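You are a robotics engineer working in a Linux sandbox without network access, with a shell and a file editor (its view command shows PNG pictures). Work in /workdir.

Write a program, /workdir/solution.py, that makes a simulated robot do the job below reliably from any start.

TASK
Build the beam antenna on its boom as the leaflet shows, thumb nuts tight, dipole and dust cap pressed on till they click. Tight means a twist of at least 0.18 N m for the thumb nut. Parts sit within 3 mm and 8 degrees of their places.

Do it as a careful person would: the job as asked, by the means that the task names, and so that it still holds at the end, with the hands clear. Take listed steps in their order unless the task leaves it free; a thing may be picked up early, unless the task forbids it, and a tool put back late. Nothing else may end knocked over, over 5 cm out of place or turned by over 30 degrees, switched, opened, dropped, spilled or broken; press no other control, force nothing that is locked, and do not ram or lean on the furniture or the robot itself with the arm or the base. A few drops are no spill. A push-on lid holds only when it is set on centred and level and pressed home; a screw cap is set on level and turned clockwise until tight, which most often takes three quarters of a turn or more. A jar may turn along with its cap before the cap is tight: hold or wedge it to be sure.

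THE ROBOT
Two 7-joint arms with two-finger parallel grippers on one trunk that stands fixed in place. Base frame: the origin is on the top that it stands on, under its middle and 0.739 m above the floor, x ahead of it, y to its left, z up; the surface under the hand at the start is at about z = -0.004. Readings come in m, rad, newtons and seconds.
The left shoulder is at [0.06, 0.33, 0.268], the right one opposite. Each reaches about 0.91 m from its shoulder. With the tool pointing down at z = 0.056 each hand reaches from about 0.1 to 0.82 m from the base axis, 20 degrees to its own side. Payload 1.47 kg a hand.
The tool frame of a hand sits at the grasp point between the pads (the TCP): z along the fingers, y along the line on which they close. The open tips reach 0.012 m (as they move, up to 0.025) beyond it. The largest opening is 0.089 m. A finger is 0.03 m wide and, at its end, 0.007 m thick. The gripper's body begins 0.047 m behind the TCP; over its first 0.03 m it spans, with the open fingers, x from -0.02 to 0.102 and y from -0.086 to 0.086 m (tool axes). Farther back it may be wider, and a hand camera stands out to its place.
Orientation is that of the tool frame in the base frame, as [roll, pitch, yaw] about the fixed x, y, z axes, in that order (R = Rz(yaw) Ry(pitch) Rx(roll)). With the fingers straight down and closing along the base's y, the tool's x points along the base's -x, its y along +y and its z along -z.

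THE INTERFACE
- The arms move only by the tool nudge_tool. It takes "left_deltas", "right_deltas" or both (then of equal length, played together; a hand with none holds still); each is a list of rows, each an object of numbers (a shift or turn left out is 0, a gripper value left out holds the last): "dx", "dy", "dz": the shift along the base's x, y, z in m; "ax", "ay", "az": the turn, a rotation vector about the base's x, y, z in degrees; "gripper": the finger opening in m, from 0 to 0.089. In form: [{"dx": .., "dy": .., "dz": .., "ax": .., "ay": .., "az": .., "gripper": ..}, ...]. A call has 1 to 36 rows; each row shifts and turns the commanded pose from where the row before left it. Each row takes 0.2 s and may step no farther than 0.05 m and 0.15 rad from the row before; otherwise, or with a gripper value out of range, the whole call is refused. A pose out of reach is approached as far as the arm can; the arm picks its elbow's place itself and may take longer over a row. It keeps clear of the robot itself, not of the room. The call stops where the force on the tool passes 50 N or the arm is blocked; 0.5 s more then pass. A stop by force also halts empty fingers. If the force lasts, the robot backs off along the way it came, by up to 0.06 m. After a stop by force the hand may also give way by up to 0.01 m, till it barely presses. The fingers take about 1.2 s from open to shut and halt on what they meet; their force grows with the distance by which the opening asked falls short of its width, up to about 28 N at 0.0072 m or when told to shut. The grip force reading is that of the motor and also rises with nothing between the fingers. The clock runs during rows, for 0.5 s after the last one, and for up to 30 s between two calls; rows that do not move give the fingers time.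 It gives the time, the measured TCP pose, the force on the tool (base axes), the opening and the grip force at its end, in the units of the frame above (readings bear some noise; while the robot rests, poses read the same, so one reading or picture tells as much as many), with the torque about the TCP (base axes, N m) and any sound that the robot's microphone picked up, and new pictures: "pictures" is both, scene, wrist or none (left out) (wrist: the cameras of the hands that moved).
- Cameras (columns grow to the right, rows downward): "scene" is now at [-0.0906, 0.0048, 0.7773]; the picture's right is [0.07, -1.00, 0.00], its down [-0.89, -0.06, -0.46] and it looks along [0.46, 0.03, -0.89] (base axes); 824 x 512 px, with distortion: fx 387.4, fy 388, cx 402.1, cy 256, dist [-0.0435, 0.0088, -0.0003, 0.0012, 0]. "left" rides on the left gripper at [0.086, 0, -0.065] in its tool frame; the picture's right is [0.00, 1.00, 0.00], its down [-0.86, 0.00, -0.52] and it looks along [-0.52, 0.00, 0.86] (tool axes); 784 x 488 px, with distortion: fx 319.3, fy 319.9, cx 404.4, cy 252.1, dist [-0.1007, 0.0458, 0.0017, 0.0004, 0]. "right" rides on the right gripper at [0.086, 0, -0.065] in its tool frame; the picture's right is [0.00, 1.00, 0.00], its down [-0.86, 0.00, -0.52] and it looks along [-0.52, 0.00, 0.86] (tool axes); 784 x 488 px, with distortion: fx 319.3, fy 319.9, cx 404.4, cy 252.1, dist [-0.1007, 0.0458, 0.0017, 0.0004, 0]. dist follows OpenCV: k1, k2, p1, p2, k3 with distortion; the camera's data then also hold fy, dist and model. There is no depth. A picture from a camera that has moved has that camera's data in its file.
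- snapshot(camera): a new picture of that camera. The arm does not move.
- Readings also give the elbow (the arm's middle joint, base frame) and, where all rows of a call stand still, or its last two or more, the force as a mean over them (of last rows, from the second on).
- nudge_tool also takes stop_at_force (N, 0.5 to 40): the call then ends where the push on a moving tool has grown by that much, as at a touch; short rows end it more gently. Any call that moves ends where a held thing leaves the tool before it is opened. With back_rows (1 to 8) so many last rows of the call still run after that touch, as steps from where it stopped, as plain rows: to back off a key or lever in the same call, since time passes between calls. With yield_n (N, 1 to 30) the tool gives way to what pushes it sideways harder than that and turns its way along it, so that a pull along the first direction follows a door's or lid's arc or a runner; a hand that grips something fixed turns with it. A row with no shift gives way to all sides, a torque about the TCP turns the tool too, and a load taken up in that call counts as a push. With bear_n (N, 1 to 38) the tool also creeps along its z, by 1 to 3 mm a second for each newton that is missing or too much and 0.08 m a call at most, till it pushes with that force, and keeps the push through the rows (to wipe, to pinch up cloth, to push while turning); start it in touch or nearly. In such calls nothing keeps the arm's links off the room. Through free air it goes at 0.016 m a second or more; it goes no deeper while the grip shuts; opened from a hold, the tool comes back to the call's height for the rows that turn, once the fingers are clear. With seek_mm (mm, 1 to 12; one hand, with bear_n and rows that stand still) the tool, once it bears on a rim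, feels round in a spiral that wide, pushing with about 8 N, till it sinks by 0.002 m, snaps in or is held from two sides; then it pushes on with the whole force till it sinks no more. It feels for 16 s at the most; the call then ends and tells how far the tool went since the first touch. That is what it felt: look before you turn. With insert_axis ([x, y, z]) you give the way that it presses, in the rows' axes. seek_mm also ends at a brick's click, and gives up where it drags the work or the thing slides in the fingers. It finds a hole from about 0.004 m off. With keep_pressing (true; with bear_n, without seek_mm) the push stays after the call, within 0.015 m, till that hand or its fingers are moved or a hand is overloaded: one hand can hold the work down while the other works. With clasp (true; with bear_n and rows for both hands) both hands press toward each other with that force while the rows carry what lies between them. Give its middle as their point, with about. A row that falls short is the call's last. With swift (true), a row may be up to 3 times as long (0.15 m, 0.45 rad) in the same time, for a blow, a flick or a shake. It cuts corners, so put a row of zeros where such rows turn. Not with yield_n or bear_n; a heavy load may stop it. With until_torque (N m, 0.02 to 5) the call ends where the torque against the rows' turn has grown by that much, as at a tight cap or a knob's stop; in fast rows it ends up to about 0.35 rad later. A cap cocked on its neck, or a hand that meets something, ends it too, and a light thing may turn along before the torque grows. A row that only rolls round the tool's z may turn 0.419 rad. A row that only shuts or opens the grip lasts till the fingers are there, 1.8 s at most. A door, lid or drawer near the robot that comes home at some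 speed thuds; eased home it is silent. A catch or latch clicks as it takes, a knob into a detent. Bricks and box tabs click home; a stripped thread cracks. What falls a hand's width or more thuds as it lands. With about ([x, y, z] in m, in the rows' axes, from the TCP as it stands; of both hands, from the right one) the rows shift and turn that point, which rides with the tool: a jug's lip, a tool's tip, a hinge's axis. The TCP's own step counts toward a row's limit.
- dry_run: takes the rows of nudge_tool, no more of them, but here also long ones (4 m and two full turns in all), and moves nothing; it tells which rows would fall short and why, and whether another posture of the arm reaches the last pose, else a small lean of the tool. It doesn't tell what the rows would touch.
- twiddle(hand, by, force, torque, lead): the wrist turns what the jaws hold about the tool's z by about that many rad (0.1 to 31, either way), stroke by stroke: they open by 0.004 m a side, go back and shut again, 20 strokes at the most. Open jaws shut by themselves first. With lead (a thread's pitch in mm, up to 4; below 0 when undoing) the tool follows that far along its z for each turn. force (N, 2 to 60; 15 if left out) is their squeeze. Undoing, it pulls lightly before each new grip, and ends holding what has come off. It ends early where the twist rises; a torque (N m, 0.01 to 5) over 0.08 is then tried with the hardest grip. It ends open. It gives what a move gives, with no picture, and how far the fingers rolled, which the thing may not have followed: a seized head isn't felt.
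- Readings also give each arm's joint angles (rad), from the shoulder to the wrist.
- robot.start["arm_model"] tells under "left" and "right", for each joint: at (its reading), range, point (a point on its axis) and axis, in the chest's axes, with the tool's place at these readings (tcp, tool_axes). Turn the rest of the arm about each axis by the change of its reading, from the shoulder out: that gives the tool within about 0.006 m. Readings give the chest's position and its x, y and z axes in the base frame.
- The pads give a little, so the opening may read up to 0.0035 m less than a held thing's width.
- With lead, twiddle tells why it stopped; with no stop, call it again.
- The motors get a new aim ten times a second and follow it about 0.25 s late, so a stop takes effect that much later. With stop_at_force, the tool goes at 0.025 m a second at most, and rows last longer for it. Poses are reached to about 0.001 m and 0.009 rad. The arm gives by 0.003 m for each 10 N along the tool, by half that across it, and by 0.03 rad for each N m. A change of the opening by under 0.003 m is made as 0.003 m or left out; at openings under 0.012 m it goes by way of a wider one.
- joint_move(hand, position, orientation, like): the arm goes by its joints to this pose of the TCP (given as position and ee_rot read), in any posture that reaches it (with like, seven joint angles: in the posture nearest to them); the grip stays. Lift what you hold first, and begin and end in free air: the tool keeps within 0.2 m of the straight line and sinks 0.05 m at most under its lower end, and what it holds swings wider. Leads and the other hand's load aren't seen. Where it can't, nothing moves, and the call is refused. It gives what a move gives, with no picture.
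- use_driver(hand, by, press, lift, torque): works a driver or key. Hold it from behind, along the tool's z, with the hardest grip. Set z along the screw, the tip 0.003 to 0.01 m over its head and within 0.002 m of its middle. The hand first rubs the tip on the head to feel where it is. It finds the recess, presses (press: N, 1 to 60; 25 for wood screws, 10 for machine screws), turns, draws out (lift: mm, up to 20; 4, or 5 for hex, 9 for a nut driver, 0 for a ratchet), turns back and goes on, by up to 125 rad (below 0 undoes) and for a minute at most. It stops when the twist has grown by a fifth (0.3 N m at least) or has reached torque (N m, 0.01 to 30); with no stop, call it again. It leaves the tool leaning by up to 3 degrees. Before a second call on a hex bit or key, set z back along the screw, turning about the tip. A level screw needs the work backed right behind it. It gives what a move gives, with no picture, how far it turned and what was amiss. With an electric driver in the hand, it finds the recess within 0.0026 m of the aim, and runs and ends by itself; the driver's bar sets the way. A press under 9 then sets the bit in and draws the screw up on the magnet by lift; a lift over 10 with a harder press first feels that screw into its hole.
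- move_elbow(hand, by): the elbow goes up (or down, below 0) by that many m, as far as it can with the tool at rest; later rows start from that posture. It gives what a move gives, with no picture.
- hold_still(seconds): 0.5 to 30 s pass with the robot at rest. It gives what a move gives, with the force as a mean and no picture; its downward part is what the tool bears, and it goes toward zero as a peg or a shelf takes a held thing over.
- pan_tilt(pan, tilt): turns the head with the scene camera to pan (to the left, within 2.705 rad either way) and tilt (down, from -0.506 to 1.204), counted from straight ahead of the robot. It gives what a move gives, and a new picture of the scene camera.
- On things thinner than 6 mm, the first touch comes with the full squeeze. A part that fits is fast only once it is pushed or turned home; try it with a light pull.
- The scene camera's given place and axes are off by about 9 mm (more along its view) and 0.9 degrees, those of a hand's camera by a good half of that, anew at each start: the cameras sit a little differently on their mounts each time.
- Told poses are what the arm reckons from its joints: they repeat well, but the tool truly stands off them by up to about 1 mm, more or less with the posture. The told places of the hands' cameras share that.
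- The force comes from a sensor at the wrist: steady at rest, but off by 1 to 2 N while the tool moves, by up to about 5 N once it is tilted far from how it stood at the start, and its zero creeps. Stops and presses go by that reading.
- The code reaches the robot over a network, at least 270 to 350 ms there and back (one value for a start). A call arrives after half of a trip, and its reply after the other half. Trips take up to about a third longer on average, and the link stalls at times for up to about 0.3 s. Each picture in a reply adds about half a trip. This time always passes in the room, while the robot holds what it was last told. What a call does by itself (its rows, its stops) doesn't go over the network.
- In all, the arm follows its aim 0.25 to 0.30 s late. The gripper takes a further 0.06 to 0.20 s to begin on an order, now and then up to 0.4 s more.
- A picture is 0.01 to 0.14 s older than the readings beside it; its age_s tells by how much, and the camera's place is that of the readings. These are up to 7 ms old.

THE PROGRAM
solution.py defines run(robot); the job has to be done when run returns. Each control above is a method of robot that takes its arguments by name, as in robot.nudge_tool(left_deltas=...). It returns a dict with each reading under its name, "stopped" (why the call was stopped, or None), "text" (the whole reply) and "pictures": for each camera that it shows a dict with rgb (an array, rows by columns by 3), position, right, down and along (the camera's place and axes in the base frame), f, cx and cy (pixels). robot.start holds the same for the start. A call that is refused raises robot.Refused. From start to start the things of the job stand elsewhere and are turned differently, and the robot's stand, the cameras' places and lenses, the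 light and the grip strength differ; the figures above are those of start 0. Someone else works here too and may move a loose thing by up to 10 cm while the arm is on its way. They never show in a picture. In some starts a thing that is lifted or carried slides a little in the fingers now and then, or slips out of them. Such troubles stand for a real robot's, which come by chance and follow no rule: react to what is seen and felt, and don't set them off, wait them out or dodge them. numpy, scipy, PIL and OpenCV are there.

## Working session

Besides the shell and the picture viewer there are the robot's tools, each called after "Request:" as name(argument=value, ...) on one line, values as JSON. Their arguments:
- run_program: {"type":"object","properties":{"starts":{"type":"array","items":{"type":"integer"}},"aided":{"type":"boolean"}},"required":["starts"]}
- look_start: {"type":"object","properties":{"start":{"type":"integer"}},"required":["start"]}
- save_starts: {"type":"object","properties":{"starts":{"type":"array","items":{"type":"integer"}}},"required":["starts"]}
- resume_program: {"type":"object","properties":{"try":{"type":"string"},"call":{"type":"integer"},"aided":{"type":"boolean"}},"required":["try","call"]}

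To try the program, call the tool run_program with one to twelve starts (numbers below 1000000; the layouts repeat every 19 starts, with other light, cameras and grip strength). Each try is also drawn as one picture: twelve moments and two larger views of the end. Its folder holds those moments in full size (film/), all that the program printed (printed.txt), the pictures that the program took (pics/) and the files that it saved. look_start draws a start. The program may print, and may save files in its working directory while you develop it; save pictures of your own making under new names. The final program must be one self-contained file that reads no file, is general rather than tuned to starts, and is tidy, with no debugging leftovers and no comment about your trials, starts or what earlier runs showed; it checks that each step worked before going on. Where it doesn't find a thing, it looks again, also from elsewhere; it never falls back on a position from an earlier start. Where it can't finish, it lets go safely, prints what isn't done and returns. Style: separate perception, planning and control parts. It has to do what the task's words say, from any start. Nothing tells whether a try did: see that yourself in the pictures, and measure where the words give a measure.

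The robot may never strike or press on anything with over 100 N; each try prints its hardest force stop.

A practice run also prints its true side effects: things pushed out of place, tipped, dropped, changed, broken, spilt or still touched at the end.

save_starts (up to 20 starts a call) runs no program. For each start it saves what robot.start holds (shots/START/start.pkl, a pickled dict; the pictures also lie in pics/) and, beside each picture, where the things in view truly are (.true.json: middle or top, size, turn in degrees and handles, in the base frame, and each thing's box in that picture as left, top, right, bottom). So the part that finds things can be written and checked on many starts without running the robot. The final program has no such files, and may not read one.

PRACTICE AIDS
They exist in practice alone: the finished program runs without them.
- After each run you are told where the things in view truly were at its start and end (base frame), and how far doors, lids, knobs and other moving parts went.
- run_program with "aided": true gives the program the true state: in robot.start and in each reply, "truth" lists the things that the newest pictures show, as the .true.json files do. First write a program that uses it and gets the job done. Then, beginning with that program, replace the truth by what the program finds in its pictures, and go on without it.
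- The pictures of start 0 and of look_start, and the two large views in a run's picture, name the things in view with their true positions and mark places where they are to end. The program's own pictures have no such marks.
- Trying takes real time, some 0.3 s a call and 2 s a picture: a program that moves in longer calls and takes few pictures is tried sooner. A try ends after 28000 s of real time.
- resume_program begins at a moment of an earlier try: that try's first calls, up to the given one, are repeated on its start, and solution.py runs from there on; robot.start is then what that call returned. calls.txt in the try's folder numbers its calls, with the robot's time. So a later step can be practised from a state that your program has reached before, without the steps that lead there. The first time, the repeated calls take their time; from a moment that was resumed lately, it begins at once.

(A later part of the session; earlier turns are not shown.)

```bash
cd /workdir; cat src/h_job.py
```

```text
# ======================================================================
# The job
# ======================================================================

class Scout:
    """Takes the cameras where they are needed, and keeps the bench's record."""

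    def __init__(self, link, hands):
        self.link, self.hands = link, hands
        self.bench = None
        self.head_mount = np.eye(4)

    def head_view(self, picture):
        view = View(picture, self.head_mount)
        for hand in self.hands:
            view.cover(*hand.balls())
        return view

    def head_views(self):
        for pan in (0, -0.5, 0.5):
            self.link.call("pan_tilt", pan=pan, tilt=1.08)
            self.link.call("hold_still", seconds=0.5)
            yield self.head_view(self.link.picture("scene"))

    def set_up(self):
        """Finds the boom and the furniture, measures the hand cameras' mounts, and surveys the bench."""
        for view in itertools.chain([self.head_view(self.link.readings["pictures"]["scene"])], self.head_views()):
            boom = find_boom(view)
            if boom is not None:
                break
        else:
            raise Trouble("the boom was not found")
        self.bench = Bench(levelled(boom), [hand.arm.shoulder for hand in self.hands])
        self._find_furniture(view)
        for hand in self.hands:
            hand.bench = self.bench
        for hand in self.hands:
            hand.other.park()
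            self._calibrate(hand)
            self.bench.frame = self.bench.boom = hand.boom
            level_on_boom(view, hand.boom)
            self._find_furniture(view)
            self.sweep(hand)
        self.head_mount = inverse(view.told) @ view.pose

    def _find_furniture(self, view):
        boom = self.bench.boom
        self.bench.leaflet = find_flat(view, LEAFLET, boom @ pose([-0.02, 0.24, 0]), (0.15, 0.15))
        self.bench.board = find_flat(view, BOARD, boom @ pose([0.33, 0.02, 0]), (0.12, 0.12))

    def _calibrate(self, hand):
        target = apply(self.bench.boom, 0.05 * Z)
        outward = heading(target - hand.arm.shoulder)
        views, tools = [], []
        for around, lean, distance in ((-135, 10, 0.24), (-60, 0, 0.22), (0, 25, 0.26), (60, 5, 0.2), (135, 15, 0.24),
                                       (90, 20, 0.3), (30, 10, 0.3), (-30, 10, 0.3), (-90, 20, 0.3)):
            postures = hand.planner().looks_from(target, hand.camera, outward + around * DEG, lean * DEG, distance)
            with contextlib.suppress(Trouble):
                hand.travel(postures)
                views.append(hand.view())
                tools.append(hand.pose)
            if len(views) >= 5:
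                guess, _ = max((scan(view, BOOM, self.bench.boom, (0.03, 0.03), 3 * MM, 3 * DEG, DEG)
                                for view in views[-5:]), key=lambda found: found[1])
                hand.mount, hand.boom = calibrate(views, tools, hand.opening, guess)
                if support(views, BOOM, hand.boom) > 0.55:
                    return
        raise Trouble(f"the {hand.side} camera does not show the boom clearly")

    def look(self, hand, postures):
        hand.travel(postures)
        top = TopView(hand.view(), self.bench)
        self.bench.note(top)
        return top

    def sweep(self, hand, targets=((0.08, -0.14), (0.12, 0.12), (0.4, 0.14), (0.4, -0.12))):
        """Looks over the hand's own half of the bench."""
        side = -np.sign(hand.arm.shoulder[1])
        for x, y in targets:
            with contextlib.suppress(Trouble):
                self.look(hand, hand.planner().overviews(apply(self.bench.frame, [side * x, y, 0]), hand.camera))

    def ready(self, hand):
        hand.other.park()
        if hand.kind is None and hand.opening < WIDE_OPEN - 4 * MM:
            hand.grip(WIDE_OPEN)

    def _searches(self):
        """Looks ever farther afield."""
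        yield
        for view in self.head_views():
            self.bench.note(TopView(view, self.bench))
            yield
        for targets in (((0.05, -0.12), (0.25, 0), (0.05, 0.1)), ((0.42, 0.22), (0.45, -0.05), (0.45, -0.3), (0.15, -0.3))):
            for hand in self.hands:
                self.ready(hand)
                self.sweep(hand, targets)
                yield

    def locate(self, kind):
        """Finds a loose part; gives the hand that is near it, its pose and that hand's views of it."""
        empty = []
        for round_, _ in enumerate(self._searches()):
            for _ in range(4):
                likely = [s for s in self.bench.loose if s.kind is kind and s.votes > 0.8 - 0.11 * round_
                          and not any(s.is_at(kind, place) for place in empty)]
                if not likely:
                    break
                spot = max(likely, key=lambda s: s.votes).place
                hand = min(self.hands, key=lambda h: length(h.arm.shoulder - spot[:3, 3]))
                found = self.examine(hand, kind, spot)
                if found:
                    self._note_rack(spot, found[1])
                    return hand, *found
                self.bench.loose = [s for s in self.bench.loose if not s.is_at(kind, spot)]
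                empty.append(spot)
        raise Trouble(f"no loose {kind.name} was found")

    def _note_rack(self, spot, views):
        around = self.bench.frame @ pose([-0.35, 0, 0], turn(10 * DEG * Z))
        if length(spot[:3, 3] - around[:3, 3]) < 0.3:
            rack, merit = find_rack(views, around)
            if merit > 0.28:
                self.bench.rack = rack

    def examine(self, hand, kind, spot):
        """The pose of the part near a spot, seen from two sides, and those views; None if there is none."""
        self.ready(hand)
        distances = (0.23, 0.28) if kind.long else (0.17, 0.21, 0.26)
        eyes, seen = [], []
        for _ in range(6):
            postures = hand.planner().looks(spot[:3, 3], 0.025, hand.camera, distances, eyes)
            if not postures or len(eyes) > len(seen) + 1:
                break
            top = self.look(hand, postures)
            eyes.append(top.view.eye)
            near = [(length(place[:2, 3] - spot[:2, 3]), suits, place) for place, suits in top.spots(kind)]
            far, _, place = min(near, key=lambda n: n[0] - 0.1 * n[1], default=(np.inf, 0, None))
            if far > 0.15:
                continue
            if far > (0.06 if kind.long else 0.025):
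                eyes, seen = eyes[-1:] if far < 0.06 else [], []
            spot = place
            if far < 0.06:
                seen.append((top.view, spot[:3, 3]))
            if len(seen) > 1:
                views, points = zip(*seen[-2:])
                middle = meeting_point(views, points, spot[:3, 3])
                place, merit = identify(views, kind, pose(middle, spot[:3, :3]), self.bench)
                least = min(support([view], kind.shape, place) for view in views)
                if merit > max(0.75 - 0.06 * len(seen), 0.48) and least > 0.3:
                    return place, list(views)
        return None

    def look_again(self, hand, kind, place, views):
        """The part's pose with one more view, which has to show that it is still there."""
        views.append(hand.view())
        if best_fit(views[-1:], kind.shape, [place], leeway(1, 1.5), (7, 5, 3, 2))[1] < 0.28:
            self.bench.note(TopView(views[-1], self.bench))
            raise Trouble(f"the {kind.name} has been moved")
        return refine(views, kind.shape, place)

    def _boom_view(self, hand, view, mask_built):
        parts = [(seat.kind, hand.boom @ seat.place) for seat in self.bench.built if mask_built]
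        for kind, place in parts + ([(hand.kind, hand.part)] if hand.kind else []):
            view.blocked |= view.silhouette(kind.shape.pieces, place, 4)
        return view

    def boom_in(self, hand, view, seat):
        """The boom as this close view has it; None if it is no longer where it was."""
        boom, merit = follow_boom([self._boom_view(hand, view, True)], hand.boom, 0)
        shift = step_between(hand.boom @ seat.place, boom @ seat.place)[:3]
        return boom if merit > 0.35 and length(shift) < 2.5 * MM else None

    def find_boom_again(self, hand):
        views = []
        for _ in range(4):
            eyes = [view.eye for view in views]
            hand.travel(hand.planner().looks(apply(hand.boom, 0.13 * Z), 0.01, hand.camera, (0.24, 0.3), eyes))
            views.append(self._boom_view(hand, hand.view(), False))
            boom, merit = follow_boom(views[-3:], hand.boom, 0.12)
            if len(views) > 1 and merit > 0.4:
                hand.other.boom = boom @ inverse(hand.boom) @ hand.other.boom
                hand.boom = self.bench.boom = boom
                return
        raise Trouble("the boom was not found again")

    def on_seat(self, hand, seat):
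        """How far above its seat the part stands, seen from where the hand is; None if it does not show there."""
        place = hand.boom @ seat.place
        guesses = [shifted(place, height * Z) for height in np.arange(0, seat.rest + 3 * MM, 2 * MM)]
        found, merit = best_fit([hand.view()], seat.kind.shape, guesses, leeway((0.2, 0.2, 2), (0.3, 0.3, 2)), (6, 4, 3, 2, 2))
        return found[2, 3] - place[2, 3] if merit > 0.3 else None

    def near_seat(self, hand, seat):
        """The pose of a part on or near its seat, seen from two sides, and those views; None if there is none."""
        self.ready(hand)
        place, views = hand.boom @ seat.place, []
        for _ in range(2):
            target = place[:3, 3] + 0.01 * Z
            hand.travel(hand.planner().looks(target, 0, hand.camera, (0.2, 0.25), [view.eye for view in views]))
            views.append(hand.view())
        guesses = [place @ pose(height * Z, turn(angle * DEG * Z))
                   for height in np.arange(0, seat.entry + MM, 4 * MM) for angle in (0, -6, 6, -15, 15)]
        found, merit = best_fit(views, seat.kind.shape, guesses, leeway((1, 1, 3), 4), (7, 5, 3, 2, 2))
        return (found, views) if merit > 0.3 else None


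class Handler:
    """Picks parts up, passes them from hand to hand and lays them down."""

    def __init__(self, scout):
        self.scout, self.bench = scout, scout.bench

    def fetch(self, kind):
        hand, place, views = self.scout.locate(kind)
        self.bench.forget(kind, place)
        if self._plan(hand, kind, place) is None and self._plan(hand.other, kind, place) is not None:
            hand = hand.other
            place, views = self.scout.examine(hand, kind, place) or (place, views)
        self.pick(hand, kind, place, views)
        return hand

    @staticmethod
    def _plan(hand, kind, place):
        """The best grip, the opening before it and the posture to start from; None if there is none."""
        options, found = grips(kind, -place[2, :3]), []
        for (spare, extra), width in itertools.product(((16, 0), (10, 1)), {grip.width for grip in options}):
            some = [grip for grip in options if grip.width == width]
            planner = hand.planner(width + spare * MM)
            ranked = planner.ranked([place @ grip.tool for grip in some], [grip.cost + extra for grip in some], 1.2 * MM)
            found += [(cost, some[i], width + spare * MM, posture, planner) for cost, i, posture in ranked[:20]]
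        for _, grip, opening, posture, planner in sorted(found, key=lambda f: f[0]):
            start = planner.backed_off(posture, -0.05 * (place @ grip.tool)[:3, 2], 1.2 * MM)
            if start is not None:
                return grip, opening, start
        return None

    def pick(self, hand, kind, place, views):
        self.bench.forget(kind, place)
        try:
            plan = self._plan(hand, kind, place)
            if plan is None:
                self.bench.doubt_around(place)
                raise Trouble(f"no grip on the {kind.name} is in reach")
            above = self._take(hand, kind, place, views, *plan)
        except Trouble:
            self.bench.expect(kind, place)
            raise
        self.bench.bumps = []
        hand.shift(4 * MM * Z)
        hand.move(above, 5 * MM, stop_at_force=12)
        self.inspect(hand)

    def _take(self, hand, kind, place, views, grip, opening, start):
        """Goes in from the start posture and shuts the jaws on the part; gives the pose that it came from."""
        hand.grip(opening)
        hand.travel([start])
        above = hand.pose
        try:
            place = self.scout.look_again(hand, kind, place, views)
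            if hand.move(place @ grip.tool, 5 * MM, stop_at_force=4)["stopped"]:
                self.bench.note_bump(hand.pose, opening)
                raise Trouble(f"the fingers met something beside the {kind.name}")
            hand.settle(place @ grip.tool)
            place = self.scout.look_again(hand, kind, place, views)
            if length(hand.offset(place @ grip.tool)[0]) > 1.5 * MM:
                hand.settle(place @ grip.tool)
            held = squared(inverse(hand.pose) @ place, grip)
            hand.grip(grip.width - 10 * MM)
            if abs(hand.opening - grip.width) > 2.5 * MM:
                hand.grip(opening)
                raise Trouble(f"the fingers missed the {kind.name}")
        except Trouble:
            hand.move(above)
            raise
        hand.kind, hand.held, hand.width = kind, held, grip.width
        return above

    def inspect(self, hand):
        """Finds how the part now sits in the hand; gives the view."""
        view = hand.view()
        if hand.has_lost_part():
            raise Trouble(f"the {hand.kind.name} slipped out of the fingers")
        if not hand.holds_by_end():
            held, merit = find_in_hand(view, hand.kind.shape, hand.pose, hand.held)
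            if merit < 0.15:
                raise Trouble(f"the {hand.kind.name} has shifted in the fingers")
            hand.held = held
        return view

    def pass_on(self, giver):
        """Lets the other hand take a part from above that this one holds by its flat end."""
        taker, kind = giver.other, giver.kind
        end = inverse(giver.held)[1, 3]
        grip = min((g for g in grips(kind, -Z) if g.tool[1, 0] * end < 0), key=lambda g: g.cost)
        opening = grip.width + 20 * MM
        places, costs = zip(*passing_poses(giver.held, giver.boom, heading(taker.arm.shoulder - giver.arm.shoulder)))
        for _, i, posture in giver.planner().ranked([place @ inverse(giver.held) for place in places], costs, 0.02):
            planner, tool = taker.planner(opening, giver.balls(posture, loaded=False)), places[i] @ grip.tool
            starts = [planner.backed_off(p, -0.06 * tool[:3, 2], 0.02)
                      for cost, _, p in planner.ranked([tool], [0], 0.02) if cost < 2.5]
            if starts and starts[0] is not None:
                break
        else:
            raise Trouble("the hands cannot meet")
        giver.travel([posture])
        self.inspect(giver)
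        self._take(taker, kind, giver.part, [], grip, opening, starts[0])
        giver.release(giver.width + 14 * MM)
        giver.shift(giver.pose[:3, :3] @ [0.02, 0, -0.06], 0.01)
        giver.park()
        self.inspect(taker)
        return taker

    def put_down(self, hand):
        """Lays the held part on a free spot of the bench, as nearly upright as the grip allows."""
        kind = hand.kind
        spots = free_spots(self.bench, kind.shape.radius + (0 if kind.long else 0.04))
        home = hand.arm.shoulder * [1, 0.4, 0] + 0.2 * X
        options = laying_poses(kind, hand.held, spots[np.argsort(length(spots - home))[:12:2]])
        planner = hand.planner(hand.width + 10 * MM)
        tools = [place @ inverse(hand.held) for place, _ in options]
        for _, i, posture in planner.ranked(tools, [cost for _, cost in options], 3 * MM)[:40] if options else ():
            start = planner.backed_off(posture, 0.05 * Z, 3 * MM)
            if start is not None:
                break
        else:
            raise Trouble(f"there is no place to lay the {kind.name} down")
        hand.travel([start])
        hand.move(shifted(tools[i], 6 * MM * Z), 3 * MM, stop_at_force=4)
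        hand.move(shifted(tools[i], -8 * MM * Z), MM, stop_at_force=3)
        hand.release(hand.width + 10 * MM)
        hand.shift(-0.02 * tools[i][:3, 2] + 0.03 * Z, 0.01)
        self.bench.expect(kind, options[i][0])


class Fitter:
    """Sets held parts on the boom and makes them fast."""

    def __init__(self, scout, handler):
        self.scout, self.handler, self.link = scout, handler, scout.link

    @staticmethod
    def _stances(hand, tools, opening, rise):
        """Ranked postures from which the tool can go straight down to one of the poses."""
        planner = hand.planner(opening)
        ranked = planner.ranked(tools, np.zeros(len(tools)), -0.5 * MM)[:6]
        starts = [planner.backed_off(posture, rise * Z, -MM) for _, _, posture in ranked]
        return [start for start in starts if start is not None]

    def stances(self, hand, seat):
        """Postures from which the part, as it is held, can be lowered onto its seat."""
        if angle_between(hand.held[:3, 2], -Z) > 38 * DEG:
            return []
        tools = [shifted(hand.boom @ place @ inverse(hand.held), seat.rest * Z) for place in seat.kind.alikes(seat.place)]
        return self._stances(hand, tools, hand.width + 4 * MM, seat.entry - seat.rest + 0.03)

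    def _present(self, hand, seat, stances):
        """Brings the held part just short of its mate; gives the seat's height."""
        hand.travel(stances)
        place = min(seat.kind.alikes(seat.place), key=lambda p: length(step_between(hand.boom @ p, hand.part)[3:]))
        hand.approach(shifted(hand.boom @ place @ inverse(hand.held), (seat.entry + 16 * MM) * Z))
        seen = self.scout.boom_in(hand, self.handler.inspect(hand), seat)
        if seen is None:
            hand.shift(0.04 * Z)
            self.scout.find_boom_again(hand)
            raise Trouble("the boom has been moved")
        goal = stepped(hand.boom, step_between(hand.boom, seen) / 2) @ place
        hand.settle(shifted(goal @ inverse(hand.held), (seat.entry + 4 * MM) * Z))
        return goal[2, 3]

    @staticmethod
    def _dab(hand, free, floor):
        """Goes down until the part bears or is at the floor's height; gives the push and the way gone."""
        push, sunk = np.zeros(3), 0
        while push[2] < 3.5 and hand.part[2, 3] > floor:
            push, sunk = hand.feel(-2 * MM * Z) - free, sunk + 2 * MM
            if hand.has_lost_part() or sunk > 0.03:
                raise Trouble(f"the {hand.kind.name} does not go down")
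        return push, sunk

    def _find_hole(self, hand, seat, height, free):
        """Dabs the part on its mate, here and there, until it sinks in; gives the push on it."""
        start, aim = hand.pose, np.zeros(2)
        search = HoleSearch(hand.part[:3, 3] - (start @ hand.camera)[:3, 3])
        outward = unit((start[:3, 3] - hand.arm.shoulder) * [1, 1, 0])
        inside = floor = height + seat.entry - 4.5 * MM
        if seat.kind is NUTS:
            aside = np.round(5 * hand.boom[:3, 0]) * MM
            hand.shift(aside)
            _, sunk = self._dab(hand, free, floor)
            inside, floor = hand.part[2, 3] - 1.3 * MM, hand.part[2, 3] - 4 * MM
            hand.nudge(hand.rows(sunk * Z, step=3 * MM) + hand.rows(-aside) + [{}] * 2)
        for _ in range(20):
            push, sunk = self._dab(hand, free, floor)
            if hand.part[2, 3] <= inside:
                return push
            search.missed(aim, hand.pose[:2, 3] - start[:2, 3], push + 0.3 * push[2] * outward)
            before, aim = aim, search.next_aim()
            hand.nudge(hand.rows(sunk * Z, step=3 * MM) + [{}] + hand.rows(np.r_[aim - before, 0]) + [{}] * 2)
            if (hand.read("mean force") - free)[2] < -4:
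                return self._dab(hand, free, floor)[0]
        raise Trouble(f"the {seat.name} does not find its mate")

    def set_on(self, hand, seat, stances):
        """Lowers the held part onto its mate until it bears, and lets go; a push fit is first pressed in the grip."""
        height = self._present(hand, seat, stances)
        free = hand.feel()
        self.link.sounds = ""
        push = self._find_hole(hand, seat, height, free)
        if seat.kind is not NUTS:
            hand.ease(free, push)
            if hand.part[2, 3] > height + 12 * MM:
                hand.shift((height + 8 * MM - hand.part[2, 3]) * Z, 2 * MM, stop_at_force=6)
            push = hand.ease(free, hand.feel() - free)
            for _ in range(12):
                if push[2] > 3:
                    break
                push = hand.ease(free, hand.feel(-2 * MM * Z) - free, 3)
            if hand.part[2, 3] > height + seat.rest + 4 * MM:
                raise Trouble(f"the {seat.name} does not go down")
        if seat.kind in (DIPOLES, CAPS):
            push = self._press(hand, free, push, 40, hand.pose[2, 3] - 2 * MM)
        self._relax(hand, free, push)
        hand.release(hand.width + 12 * MM)

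    def clicked(self):
        return "snap" in self.link.sounds or "click" in self.link.sounds

    def _press(self, hand, free, push, most, floor):
        """Presses harder and harder until there is a click, the push is at its most or the tool at the floor."""
        for _ in range(25):
            if self.clicked() or push[2] > most or hand.pose[2, 3] < floor:
                break
            push = hand.feel(-2 * MM * Z) - free
            push = hand.ease(free, push, 3.5 + 0.1 * push[2])
        return push

    @staticmethod
    def _relax(hand, free, push):
        for _ in range(14):
            if push[2] < 4:
                break
            push = hand.ease(free, hand.feel((2 if push[2] > 8 else 1) * MM * Z) - free, 4)

    def _go_over(self, hand, seat, tips, opening, rise):
        """Sets the empty hand upright over a seat, with the finger tips this far above the part's place."""
        reach = tip_reach(min(opening, 0.03)) + tips
        now = hand.pose
        upright = pose(apply(hand.boom @ seat.place, reach * Z), align(now[:3, 2], -Z) @ now[:3, :3])
        shift, twist = hand.offset(upright)
        if length(shift[:2]) > 5 * MM or length(twist) > 5 * DEG or abs(hand.opening - opening) > 5 * MM:
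            hand.shift(-0.04 * now[:3, 2], 0.01)
            hand.grip(opening)
            tools = [pose(upright[:3, 3], downward(azimuth * DEG)) for azimuth in range(0, 360, 30)]
            hand.travel(self._stances(hand, tools, opening, rise))
            upright = pose(upright[:3, 3], levelled(hand.pose)[:3, :3])
        if length(hand.offset(upright)[0]) > 3 * MM:
            hand.approach(upright)
        hand.settle(upright)

    def press_home(self, hand, seat):
        """Presses on the part's top with the shut fingers until it clicks."""
        top = seat.kind.shape.corners[:, 2].max()
        self._go_over(hand, seat, top + seat.rest + 5 * MM, 0, 0.02)
        free = hand.feel()
        push = self._press(hand, free, np.zeros(3), 42, hand.pose[2, 3] - seat.rest - 9 * MM)
        self._relax(hand, free, push)
        hand.shift(0.01 * Z)
        hand.grip(0.05)
        if not self.clicked():
            raise Trouble(f"the {seat.name} did not click")

    def screw_down(self, hand, seat):
        """Turns a nut down its stud until the twist is well over what counts as tight."""
        torque = 0.26
        for _ in range(7):
            height = self.scout.on_seat(hand, seat)
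            if height is None:
                raise Trouble(f"the {seat.name} does not show on its stud")
            self._go_over(hand, seat, max(height, 0) + NUTS.tips + MM, 38 * MM, 0.03)
            stopped = self.link.call("twiddle", hand=hand.side, by=31, force=15, torque=torque, lead=1.0)["stopped"]
            if stopped and "torque asked" in stopped:
                return
            if stopped:
                torque = max(torque - 0.02, 0.21)
        raise Trouble(f"the {seat.name} does not get tight")

    def fasten(self, hand, seat):
        if seat.kind is NUTS:
            self.screw_down(hand, seat)
        elif seat.kind in (DIPOLES, CAPS) and not self.clicked():
            self.press_home(hand, seat)
        hand.shift(-0.045 * hand.pose[:3, 2], 0.01)


class Job:
    """Goes through the leaflet's steps, and tries each again where something has gone wrong."""

    def __init__(self, robot):
        self.link = Link(robot)
        self.hands = left, right = Hand(self.link, "left"), Hand(self.link, "right")
        left.other, right.other = right, left
        self.scout = Scout(self.link, self.hands)
        self.handler = self.fitter = None

    def set_up(self):
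        self.scout.set_up()
        self.handler = Handler(self.scout)
        self.fitter = Fitter(self.scout, self.handler)

    def _holder(self):
        return next((hand for hand in self.hands if hand.kind), None)

    def _bring(self, seat):
        """Gets the part onto its mate; gives the hand that has let go of it there."""
        for _ in range(5):
            hand = self._holder() or self.handler.fetch(seat.kind)
            if hand.holds_by_end():
                hand = self.handler.pass_on(hand)
            stances = self.fitter.stances(hand, seat)
            if stances:
                self.fitter.set_on(hand, seat, stances)
                return hand
            self.handler.put_down(hand)
        raise Trouble(f"the {seat.kind.name} cannot be turned upright")

    def _sits(self, hand, seat, slack):
        """Whether the part stands at most so far over its seat. One that sits askew is picked up again."""
        height = self.scout.on_seat(hand, seat)
        if height is not None and height < slack:
            return True
        found = self.scout.near_seat(hand, seat)
        if found is None:
            return False
        off = step_between(hand.boom @ seat.place, found[0])
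        if off[2] < slack and length(off[3:5 if seat.kind.spins == 0 else 6]) < 7 * DEG:
            return True
        if seat.kind is not NUTS:
            self.handler.pick(hand, seat.kind, *found)
        return False

    def build(self, seat):
        hand, mishaps, troubles = None, 0, []
        for _ in range(14):
            try:
                if mishaps >= 2 and self._holder():
                    mishaps = 0
                    self.handler.put_down(self._holder())
                if hand is None or not self._sits(hand, seat, seat.entry + 2 * MM):
                    hand = None
                    hand = self._bring(seat)
                self.fitter.fasten(hand, seat)
                if self._sits(hand, seat, 2.5 * MM):
                    self.scout.bench.built.append(seat)
                    return
            except Trouble as trouble:
                self._recover()
                troubles.append(str(trouble))
                if troubles.count(troubles[-1]) > 4:
                    raise
                print(f"{trouble}; trying again")
                mishaps = mishaps + 1 if self._holder() else 0
        raise Trouble(f"the {seat.name} could not be fitted")

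    def _recover(self):
        """Notes where a lost part may have fallen, and lifts the hands off whatever they are near."""
        self.link.call("hold_still", seconds=1)
        for hand in self.hands:
            if hand.has_lost_part():
                self.scout.bench.expect(hand.kind, pose([*hand.part[:2, 3], self.scout.bench.level + 0.01]))
                hand.release(hand.width + 8 * MM)
            if min(hand.planner().hand_gaps(hand.pose[None])) < 0.015:
                hand.shift(0.04 * Z, 4 * MM, stop_at_force=8)

    def finish(self):
        """Lays down what is still held, and takes the hands away from the work."""
        for hand in self.hands:
            with contextlib.suppress(Trouble):
                if hand.kind:
                    self.handler.put_down(hand)
            with contextlib.suppress(Trouble):
                hand.park()


def run(robot):
    job = Job(robot)
    left_to_do = list(SEATS)
    try:
        job.set_up()
        for seat in SEATS:
            job.build(seat)
            left_to_do.remove(seat)
    except Trouble as trouble:
        print(f"Stopped: {trouble}.")
    if job.scout.bench:
        job.finish()
    print("Not done: " + ", ".join(seat.name for seat in left_to_do) if left_to_do else "The antenna is built.")
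```

```bash
cd /workdir; cat src/f_plan.py src/f_seats.py
```

```text
def box(frame, x, y, z):
    """An obstacle with the given ranges (mm) in a frame."""
    ranges = np.array([x, y, z]) * MM
    return frame @ pose(ranges.mean(1)), np.abs(np.diff(ranges)[:, 0]) / 2


def box_corners(obstacle):
    frame, half = obstacle
    return apply(frame, block(*np.outer(half, (-1, 1))))


class Sighting:
    """A place where a loose part seems to lie; each view that agrees adds to its votes."""

    def __init__(self, kind, place, votes):
        self.kind, self.place, self.votes = kind, place, votes

    def is_at(self, kind, place):
        return self.kind is kind and length(self.place[:2, 3] - place[:2, 3]) < (0.06 if kind.long else 0.022)


class Bench:
    """What is known to stand on the bench. Its frame is where the boom first stood, square to the wall."""

    X_RANGE, Y_RANGE = (-0.53, 0.66), (-0.42, 0.35)

    def __init__(self, boom, shoulders):
        self.frame = self.boom = boom
        self.shoulders = shoulders
        self.leaflet = self.board = self.rack = None
        self.built = []
        self.loose = []
        self.bumps = []
        self.clutter = False

    @property
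    def level(self):
        return self.boom[2, 3]

    def foot_box(self):
        return box(self.boom, (-113, 107), (-60, 60), (0, 15))

    def boom_boxes(self):
        boxes = [box(self.boom, (-194, 194), (-10.5, 10.5), (49, BOOM_TOP)),
                 box(self.boom, (-23, 17), (-20, 20), (15, 50)),
                 box(self.boom, (SOCKET_PLACE - 15, SOCKET_PLACE + 15), (-20, 20), (BOOM_TOP, SOCKET_TOP))]
        boxes += [box(self.boom, (x - 3, x + 3), (-3, 3), (BOOM_TOP, STUD_TOP)) for x in STUD_PLACES]
        return boxes + [box(self.boom @ seat.place, *ranges) for seat in self.built for ranges in seat.kind.bounds]

    @staticmethod
    def mast_boxes():
        return [box(np.eye(4), (-55, 55), (-55, 55), (-10, 25)), box(np.eye(4), (-60, 75), (-28, 28), (25, 135)),
                box(pose(0.12 * Z, turn(-9.5 * DEG * Y)), (-30, 25), (-25, 25), (0, 400))]

    def leaflet_boxes(self):
        panel = self.leaflet @ pose(-96 * MM * Y, turn(62.1 * DEG * X))
        return [box(panel, (-211, 211), (0, 299), (-3, 2)), box(self.leaflet, (-211, 211), (-96, 97), (0, 2)),
                box(self.leaflet, (-110, 110), (0, 97), (0, 170))]

    def plate_boxes(self):
        return [box(pose([*s[:2], self.level]), (-88, 72), (-72, 72), (0, 6)) for s in self.shoulders]

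    def furniture(self):
        """The wall, the neighbouring jobs, the head, and the larger things of this job."""
        boxes = [box(self.frame, (-2000, 2000), (358, 900), (0, 2000)),
                 box(self.frame, (660, 1500), (-350, 360), (0, 200)),
                 box(self.frame, (820, 1500), (150, 360), (0, 280)),
                 box(self.frame, (-1500, -518), (-110, 140), (0, 40)),
                 box(self.frame, (-555, -515), (65, 115), (0, 92)),
                 box(self.frame, (-1500, -760), (-200, 140), (0, 100)),
                 box(self.frame, (-1500, -700), (140, 360), (0, 280)),
                 box(np.eye(4), (-170, -20), (-60, 60), (450, 860)),
                 box(self.board, (-95, 95), (-100, 100), (0, 8)), self.foot_box()]
        boxes += [box(self.rack, *ranges) for ranges in RACK_BLOCKS if self.rack is not None]
        return boxes + self.boom_boxes() + self.mast_boxes() + self.leaflet_boxes() + self.plate_boxes()

    def obstacles(self):
        parts = [box(s.place, *ranges) for s in self.loose if s.votes > 1.2 for ranges in s.kind.bounds]
        return self.furniture() + parts + self.bumps

    def height_over(self, points):
        """How far points are from what a part could lie on."""
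        return np.minimum(points[..., 2] - self.level, box_distance(self.furniture(), points))

    def distance(self, points):
        """How far points are from the bench top and from all on it."""
        return np.minimum(points[..., 2] - self.level, box_distance(self.obstacles(), points))

    def masks(self, view):
        """Pixels that show tall furniture; those that show dark plates; and those on top of the boom's foot."""
        groups = (self.boom_boxes() + self.mast_boxes() + self.leaflet_boxes(), self.plate_boxes() + [self.foot_box()],
                  [box(self.boom, (-107, 101), (-54, 54), (14, 15))])
        return [view.silhouette([fine_edges(box_corners(b)) for b in boxes], np.eye(4), 2) for boxes in groups]

    def note(self, top):
        """Takes in what a top view shows, and doubts what it should show but does not."""
        self.clutter = np.where(top.open, top.coloured, self.clutter)
        confirmed = []
        wanted = dict.fromkeys(seat.kind for seat in SEATS if seat not in self.built)
        for kind in wanted:
            for place, suits in top.spots(kind):
                sighting = next((s for s in self.loose if s.is_at(kind, place)), None)
                if sighting is None:
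                    sighting = Sighting(kind, place, 0)
                    self.loose.append(sighting)
                if 3 * suits > 0.8 * sighting.votes:
                    sighting.place = place
                sighting.votes = max(sighting.votes, min(sighting.votes + suits, 3 * suits))
                confirmed.append(sighting)
        for sighting in self.loose:
            if sighting not in confirmed and top.sees(sighting.place[:3, 3]):
                sighting.votes -= 1
        self.loose = [s for s in self.loose if s.votes > 0 and s.kind in wanted]

    def forget(self, kind, place):
        """Drops the sightings that a part with this pose accounts for."""
        def within(sighting):
            return kind.shape.distance(apply(inverse(place), sighting.place[None, :3, 3]))[0] < 6 * MM
        self.loose = [s for s in self.loose if not s.is_at(kind, place) and not within(s)]

    def note_bump(self, tool, opening):
        """Something unseen lies under one of the finger tips."""
        half, tip = opening / MM / 2, tip_reach(opening) / MM
        self.bumps += [box(tool, (-12, 12), (side * (half + 1), side * (half + 7)), (tip, tip + 6)) for side in (1, -1)]

    def doubt_around(self, place):
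        self.bumps = []
        for sighting in self.loose:
            if length(sighting.place[:3, 3] - place[:3, 3]) < 0.1:
                sighting.votes = min(sighting.votes, 0.1)

    def expect(self, kind, place):
        self.forget(kind, place)
        self.loose.append(Sighting(kind, place, 3.5))


def free_spots(bench, room):
    """Points on the bare bench with this much room around them."""
    cells = np.mgrid[0:bench.clutter.shape[1]:30, 0:bench.clutter.shape[0]:30].reshape(2, -1).T
    clutter = np.pad(cv2.erode(bench.clutter.astype(np.uint8), brush(5)), 1, constant_values=1)
    clear = cv2.distanceTransform(1 - clutter, cv2.DIST_L2, 3)[cells[:, 1], cells[:, 0]] * TopView.CELL
    points = apply(bench.frame, np.c_[cells * TopView.CELL + [bench.X_RANGE[0], bench.Y_RANGE[0]], 0 * clear])
    clear = np.minimum(clear, box_distance(bench.obstacles(), points))
    for shoulder in bench.shoulders:
        clear = np.minimum(clear, length((points - shoulder)[:, :2]) - 0.17)
    return points[(clear > room) & (points[:, 0] > 0.12)]


def box_distance(boxes, points):
    nearest = np.inf
    for frame, half in boxes:
        over = np.abs((points - frame[:3, 3]) @ frame[:3, :3]) - half
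        outside = np.maximum(over, 0)
        depth = np.minimum(np.maximum(np.maximum(over[..., 0], over[..., 1]), over[..., 2]), 0)
        nearest = np.minimum(nearest, np.sqrt(np.einsum("...i,...i", outside, outside)) + depth)
    return nearest


def fine_edges(corners):
    """Points on all lines between the corners, so that a large box can be drawn through a bending lens."""
    shares = np.linspace(0, 0.5, 4)[:, None, None, None]
    return (corners * shares + corners[:, None] * (1 - shares)).reshape(-1, 3)


def tool_axes(approach, closing):
    return np.stack([np.cross(closing, approach), closing, approach], 1)


def downward(azimuth, lean=0.0):
    """Tool axes with the fingers down and the camera toward the azimuth; a lean lifts the camera."""
    return tool_axes(-Z, bearing(azimuth - np.pi / 2)) @ turn(lean * Y)


class Planner:
    """Chooses postures and ways for one arm that keep clear of the bench and of the robot."""

    def __init__(self, arm, bench, posture, opening, load, other_balls):
        self.arm, self.bench, self.posture, self.other_balls = arm, bench, posture, other_balls
        self.on_tool = np.r_[hand_balls(opening), load]
        self.delicate = FINGER_BALLS + len(load)

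    def hand_gaps(self, tools):
        """Room around the gripper's body, and around its fingers and load, at the tool poses."""
        middles = self.on_tool[:, :3] @ tools[:, :3, :3].transpose(0, 2, 1) + tools[:, None, :3, 3]
        gaps = self.bench.distance(middles) - self.on_tool[:, 3]
        return gaps[:, :-self.delicate].min(1), gaps[:, -self.delicate:].min(1)

    def gaps(self, postures):
        """Room between the arm and the bench's things, and between the arm and the robot."""
        middles, radii, links = self.arm.balls(postures, self.on_tool)
        moving = links > 2
        to_bench = (self.bench.distance(middles[:, moving]) - radii[moving] - 8 * MM * (links[moving] < 7)).min(1)
        others, other_radii = self.other_balls
        far, near = links > 4, links < 3
        return to_bench, np.minimum(
            ball_gap(middles[:, moving], radii[moving], others[None], other_radii),
            ball_gap(middles[:, far], radii[far], middles[:, near], radii[near]))

    def ranked(self, tools, costs, room=3 * MM):
        """(cost, number, posture) for those tool poses that the arm can take, the cheapest first."""
        tools, costs = np.array(tools), np.array(costs, float)
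        body, fingers = self.hand_gaps(tools)
        left, found = np.flatnonzero((body > max(room, 2 * MM)) & (fingers > room)), []
        for swivels in ((0,), (0.5, -0.5, 1.0, -1.0)):
            if len(left) == 0:
                break
            numbers, swivel = np.repeat(left, len(swivels)), np.tile(swivels, len(left))
            postures, good = self.arm.reach(tools[numbers], swivel)
            if not good.any():
                continue
            numbers, postures = numbers[good], postures[good]
            to_bench, to_robot = self.gaps(postures)
            strain = (8 * np.maximum(0.25 - self.arm.room(postures), 0) + 100 * np.maximum(0.03 - to_robot, 0)
                      + 2 * np.maximum(0.8 - postures[:, 3], 0) + 2 * np.maximum(0.4 - np.abs(postures[:, 5]), 0))
            total = (costs[numbers] + strain + 60 * np.maximum(room + 0.015 - body[numbers], 0)
                     + 0.5 * np.abs(postures[:, 2]) + 0.1 * np.abs(postures - self.posture).max(1))
            clear = (to_bench > room) & (to_robot > 4 * MM)
            found += zip(total[clear], numbers[clear], postures[clear])
            left = np.setdiff1d(left, numbers[clear & (strain < 0.3)])
            left = left[costs[left] < min((f[0] for f in found), default=np.inf)]
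        return sorted(found, key=lambda f: f[0])

    def looks(self, target, size, camera, distances, apart=()):
        """Ranked postures from which the hand's camera has a free sight of a target, away from earlier eyes."""
        tools, costs = [], []
        for azimuth, lean, distance in itertools.product(range(0, 360, 30), (-25, -10, 5, 20, 35), distances):
            axes = downward(azimuth * DEG, lean * DEG)
            tools.append(pose(target - axes @ apply(camera, distance * Z), axes))
            costs.append(((lean - 10) / 28) ** 2 + 8 * (distance - distances[0]))
        tools, costs = np.array(tools), np.array(costs)
        eyes = (tools @ camera)[:, :3, 3]
        shares = np.linspace(0.2, 0.9, 12)
        lines = target + (eyes - target)[:, None] * shares[:, None]
        free = box_distance(self.bench.furniture(), lines)
        for shoulder in self.bench.shoulders:
            free = np.minimum(free, length((lines - shoulder)[..., :2]) - 0.05)
        costs += 300 * np.maximum(size * (1 - shares) - free, 0).max(1)
        for eye in apart:
            costs += 6 * np.maximum(0.5 - angle_between(eyes - target, eye - target), 0)
        order = np.argsort(costs)
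        return [posture for _, _, posture in self.ranked(tools[order], costs[order], 12 * MM)]

    def looks_from(self, target, camera, azimuth, lean, distance):
        """Ranked postures from which the hand's camera sees a target from about this side."""
        changes = np.array(list(itertools.product((0, 0.25, -0.25, 0.5, -0.5), (0, 0.17, 0.35), (0, 0.04))))
        axes = [downward(azimuth + a, lean + b) for a, b, _ in changes]
        tools = [pose(target - a @ apply(camera, (distance + c) * Z), a) for a, c in zip(axes, changes[:, 2])]
        return [posture for _, _, posture in self.ranked(tools, np.abs(changes) @ [0.6, 0.6, 3], 0.025)]

    def overviews(self, target, camera):
        """Ranked postures from which the hand's camera looks down on a wide stretch around a target."""
        tools, costs = [], []
        for azimuth, lean, distance in itertools.product(range(0, 360, 30), (25, 10, -5), (0.36, 0.3, 0.44)):
            axes = downward(azimuth * DEG, lean * DEG)
            tools.append(pose(target - axes @ apply(camera, distance * unit([0, -0.12, 1])), axes))
            costs.append((25 - lean) / 30 + 5 * abs(distance - 0.36))
        return [posture for _, _, posture in self.ranked(tools, costs, 0.03)]

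    def backed_off(self, posture, by, room):
        """The posture after a straight shift of the tool; None if that way is not clear."""
        tool = self.arm.tools(posture)[0]
        goals = np.array([shifted(tool, share * by) for share in np.linspace(0, 1, 8)])
        postures, good = self.arm.solve(goals, [posture] * len(goals))
        to_bench, to_robot = self.gaps(postures)
        smooth = np.abs(np.diff(postures, axis=0)).max() < 0.15
        return postures[-1] if good.all() and smooth and to_bench.min() > 0.7 * room and to_robot.min() > 3 * MM else None

    def _straight(self, a, b, ends, room):
        """Whether all joints may turn evenly from one posture to the other; near the way's ends less room will do."""
        postures = np.linspace(a, b, int(np.abs((b - a) * [3, 3, 2, 2, 1, 1, 0.6]).max() / 0.06) + 3)
        for gaps, wanted in zip(self.gaps(np.r_[ends, postures]), (room, 0.6 * room)):
            eased = gaps[:2, None] - 1.5 * MM + 1.6 * room * np.abs(postures - ends[:, None]).max(2)
            if (gaps[2:] < np.minimum(wanted, eased.min(0))).any():
                return False
        return True

    def _legs(self, a, b):
        """Stops on the way from one posture to the other, between which the tool goes fairly straight."""
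        places = self.arm.tools(np.linspace(a, b, 15))[:, :3, 3]
        chord = np.linspace(places[0], places[-1], len(places))
        if length(places - chord).max() < 0.17 and places[:, 2].min() > chord[:, 2].min() - 0.035:
            return [b]
        return self._legs(a, (a + b) / 2) + self._legs((a + b) / 2, b)

    def _stops(self, ends):
        """The ends of a way, and postures above and beside them through which it may lead."""
        stops = list(ends)
        for posture, tool in zip(ends, self.arm.tools(ends)):
            outward = unit((tool[:3, 3] - self.arm.shoulder) * [1, 1, 0])
            shifts = [-0.06 * tool[:3, 2], 0.06 * Z, 0.13 * Z, 0.22 * Z, 0.12 * (Z + outward), 0.12 * (Z - outward),
                      0.1 * (Z + X), 0.1 * (Z - X)]
            postures, good = self.arm.solve([shifted(tool, s) for s in shifts], [posture] * len(shifts))
            stops += list(postures[good])
            stops += [np.array([posture[0] + posture[2], -0.5, 0, 2.35, 0, 1.3, roll]) for roll in ends[:, 6]]
        stops += [np.array([0, lift, 0, 1.8 - lift, 0, 1.3, roll]) for lift in (-0.3, -0.8) for roll in ends[:, 6]]
        return np.array(stops)

    def _route(self, stops, room):
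        """The numbers of the stops on the shortest clear route from the first to the second, or None."""
        cost = np.abs((stops - stops[:, None]) * [1.5, 1.5, 1, 1, 1, 1, 0.5]).max(2) + 0.6
        frontier, reached = [(0.0, [0])], set()
        while frontier:
            frontier.sort(key=lambda f: -f[0] - cost[f[1][-1], 1] * (f[1][-1] != 1))
            spent, route = frontier.pop()
            if route[-1] in reached or (len(route) > 1 and not self._straight(*stops[route[-2:]], stops[:2], room)):
                continue
            if route[-1] == 1:
                return route
            reached.add(route[-1])
            frontier += [(spent + cost[route[-1], i], route + [i]) for i in range(len(stops)) if i not in reached]
        return None

    def way(self, goal, room):
        """Postures that lead to the goal with this much room around the arm, or None."""
        stops = self._stops(np.array([self.posture, goal]))
        route = self._route(stops, room)
        return route and [leg for a, b in zip(route, route[1:]) for leg in self._legs(stops[a], stops[b])]


def ball_gap(a, a_radii, b, b_radii):
    """The least gap between two sets of balls, for each posture."""
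    squares = (a * a).sum(2)[:, :, None] + (b * b).sum(2)[:, None] - 2 * a @ b.transpose(0, 2, 1)
    return (np.sqrt(np.maximum(squares, 0)) - a_radii[:, None] - b_radii).min((1, 2))


class Grip:
    """A way to hold a part: the tool's pose in the part's axes, and the part's width there."""

    def __init__(self, tool, width, cost):
        self.tool, self.width, self.cost = tool, width, cost


def grips(kind, down):
    """Ways to take a part as it lies; down is given in its axes."""
    found = []

    def add(axes, tips, width, cost, give=4.5):
        slant = angle_between(axes[:, 2], down)
        for shallow in np.linspace(0, 1, 4) if slant < 52 * DEG else ():
            tool = pose(tips - (tip_reach(width) + shallow * give * MM) * axes[:, 2], axes)
            found.append(Grip(tool, width, cost + 0.5 * slant + abs(axes[:, 1] @ down) + 2 * shallow ** 2))

    for (closing, width), lean in itertools.product(kind.jaws, np.arange(-165, 181, 15) * DEG):
        axes = tool_axes(-Z, closing) @ turn(lean * Y)
        if lean == 0:
            add(axes, kind.tips * Z, width, 20 * width)
        else:
            tips = min(-kind.tips + MM, 4 * MM) * axes[:, 2] + np.clip(14 * np.sin(lean), -7, 7) * MM * axes[:, 0]
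            add(axes, tips, width, 2.5 + abs(lean) + 6 * (-130 * DEG < lean < -50 * DEG))
    if kind.flat:
        thickness, reach = kind.flat
        for end, edge, lean, out in itertools.product((1, -1), (1, -1), (0, -15, -30), (56, 66, 48)):
            axes = tool_axes(edge * X, edge * end * Z) @ turn(lean * DEG * Y)
            tips = np.array([edge * reach, end * out, 0]) * MM
            add(axes, tips, thickness * MM, 6 - lean / 20 + abs(out - 58) / 10, reach + 2)
    return found


def squared(held, grip):
    """A part's pose in the hand once the shut jaws have centred it and turned it square to them."""
    pads = pose(0.018 * Z)
    held = pads @ pose(axes=align(held[:3, :3] @ grip.tool[:3, 1], Y)) @ inverse(pads) @ held
    held[1, 3] = inverse(grip.tool)[1, 3]
    return held


def laying_poses(kind, held, spots):
    """Poses, with their costs, in which a held part can be let go over the spots; upright is best."""
    found = []
    for tilt, cost in ((0, 0), (12, 0.5), (-12, 0.5), (24, 1.5), (-24, 1.5), (90, 5), (-90, 5), (180, 12)):
        axis = held[1, :3] if abs(held[1, 2]) < 0.5 else Y
        for spot, angle, drop in itertools.product(spots, range(0, 360, 45), (3, 7)):
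            axes = turn(angle * DEG * Z) @ turn(tilt * DEG * axis)
            height = drop * MM - (kind.shape.corners @ axes[2]).min()
            if height < 0.04 and (axes @ held[2, :3])[2] < -0.4:
                found.append((pose(spot + height * Z, axes), cost + drop / 5))
    return found


def passing_poses(held, boom, toward):
    """Poses, with their costs, in which a part held by its flat end turns its top to the other hand."""
    found = []
    for along, across, height, swing, tilt in itertools.product(
            (0, -0.08, 0.08), (-0.06, 0), (0.17, 0.22, 0.28), (0, -25, 25, -50, 50), (45, 30, 60)):
        outward = bearing(toward + swing * DEG)
        top = np.sin(tilt * DEG) * outward + np.cos(tilt * DEG) * Z
        axes = tool_axes(top, np.cross(Z, outward))
        if (axes @ held[2, :3])[2] > 0:
            axes = axes @ turn(np.pi * Z)
        place = apply(boom, [0, across, height]) * [1, 0, 1] + along * Y
        found.append((pose(place, axes), 5 * height + abs(swing) / 100 + abs(tilt - 45) / 50))
    return found


class Seat:
    """Where a part belongs, in the boom's axes.

    Measured up from there, entry is where the part first meets its mate, and rest is where it may be let go.
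    """

    def __init__(self, kind, along, height, entry, rest):
        self.kind, self.place = kind, pose(np.array([along, 0, height]) * MM)
        self.entry, self.rest = entry * MM, rest * MM
        self.name = f"{kind.name} {along + 194} mm from the red end"


SEATS = ([Seat(SADDLES, x, 73.7, 26, 6) for x in STUD_PLACES]
         + [Seat(kind, x, 84, 16, 5) for kind, x in zip(ELEMENTS, STUD_PLACES)]
         + [Seat(NUTS, x, 95, 8, 6) for x in STUD_PLACES]
         + [Seat(DIPOLES, SOCKET_PLACE, 95, 9, 2), Seat(CAPS, SOCKET_PLACE, 111.9, 9.6, 1)])


class HoleSearch:
    """Keeps the odds of where a hole lies, as level offsets of the tool from its first aim."""

    def __init__(self, sight):
        self.spots = np.mgrid[-22:23, -22:23].reshape(2, -1).T * 0.2 * MM
        self.aims = np.mgrid[-4:5, -4:5].reshape(2, -1).T * MM
        along = self.spots @ unit(sight[:2])
        self.odds = (1 + (length(self.spots) ** 2 - 0.6 * along ** 2) / (1.2 * MM) ** 2) ** -2.5

    def missed(self, aim, at, push):
        """The part stood up at this offset; on a bevel, the push points toward the hole."""
        toward = self.spots - at
        far = length(toward)
        slant = np.clip(length(push[:2]) / push[2] - 0.35, 0, 0.4) / 0.4
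        self.odds *= np.where(far < 0.7 * MM, 0.03, np.where(far < 1.1 * MM, 0.5, 1))
        self.odds *= np.where(length(self.spots - aim) < 0.6 * MM, 0.5, 1)
        self.odds *= 1 + 12 * slant * (far < 1.8 * MM) * (unit(toward) @ unit(push[:2]) > 0.5)

    def next_aim(self):
        return self.aims[((length(self.aims[:, None] - self.spots) < 0.8 * MM) @ self.odds).argmax()]
```

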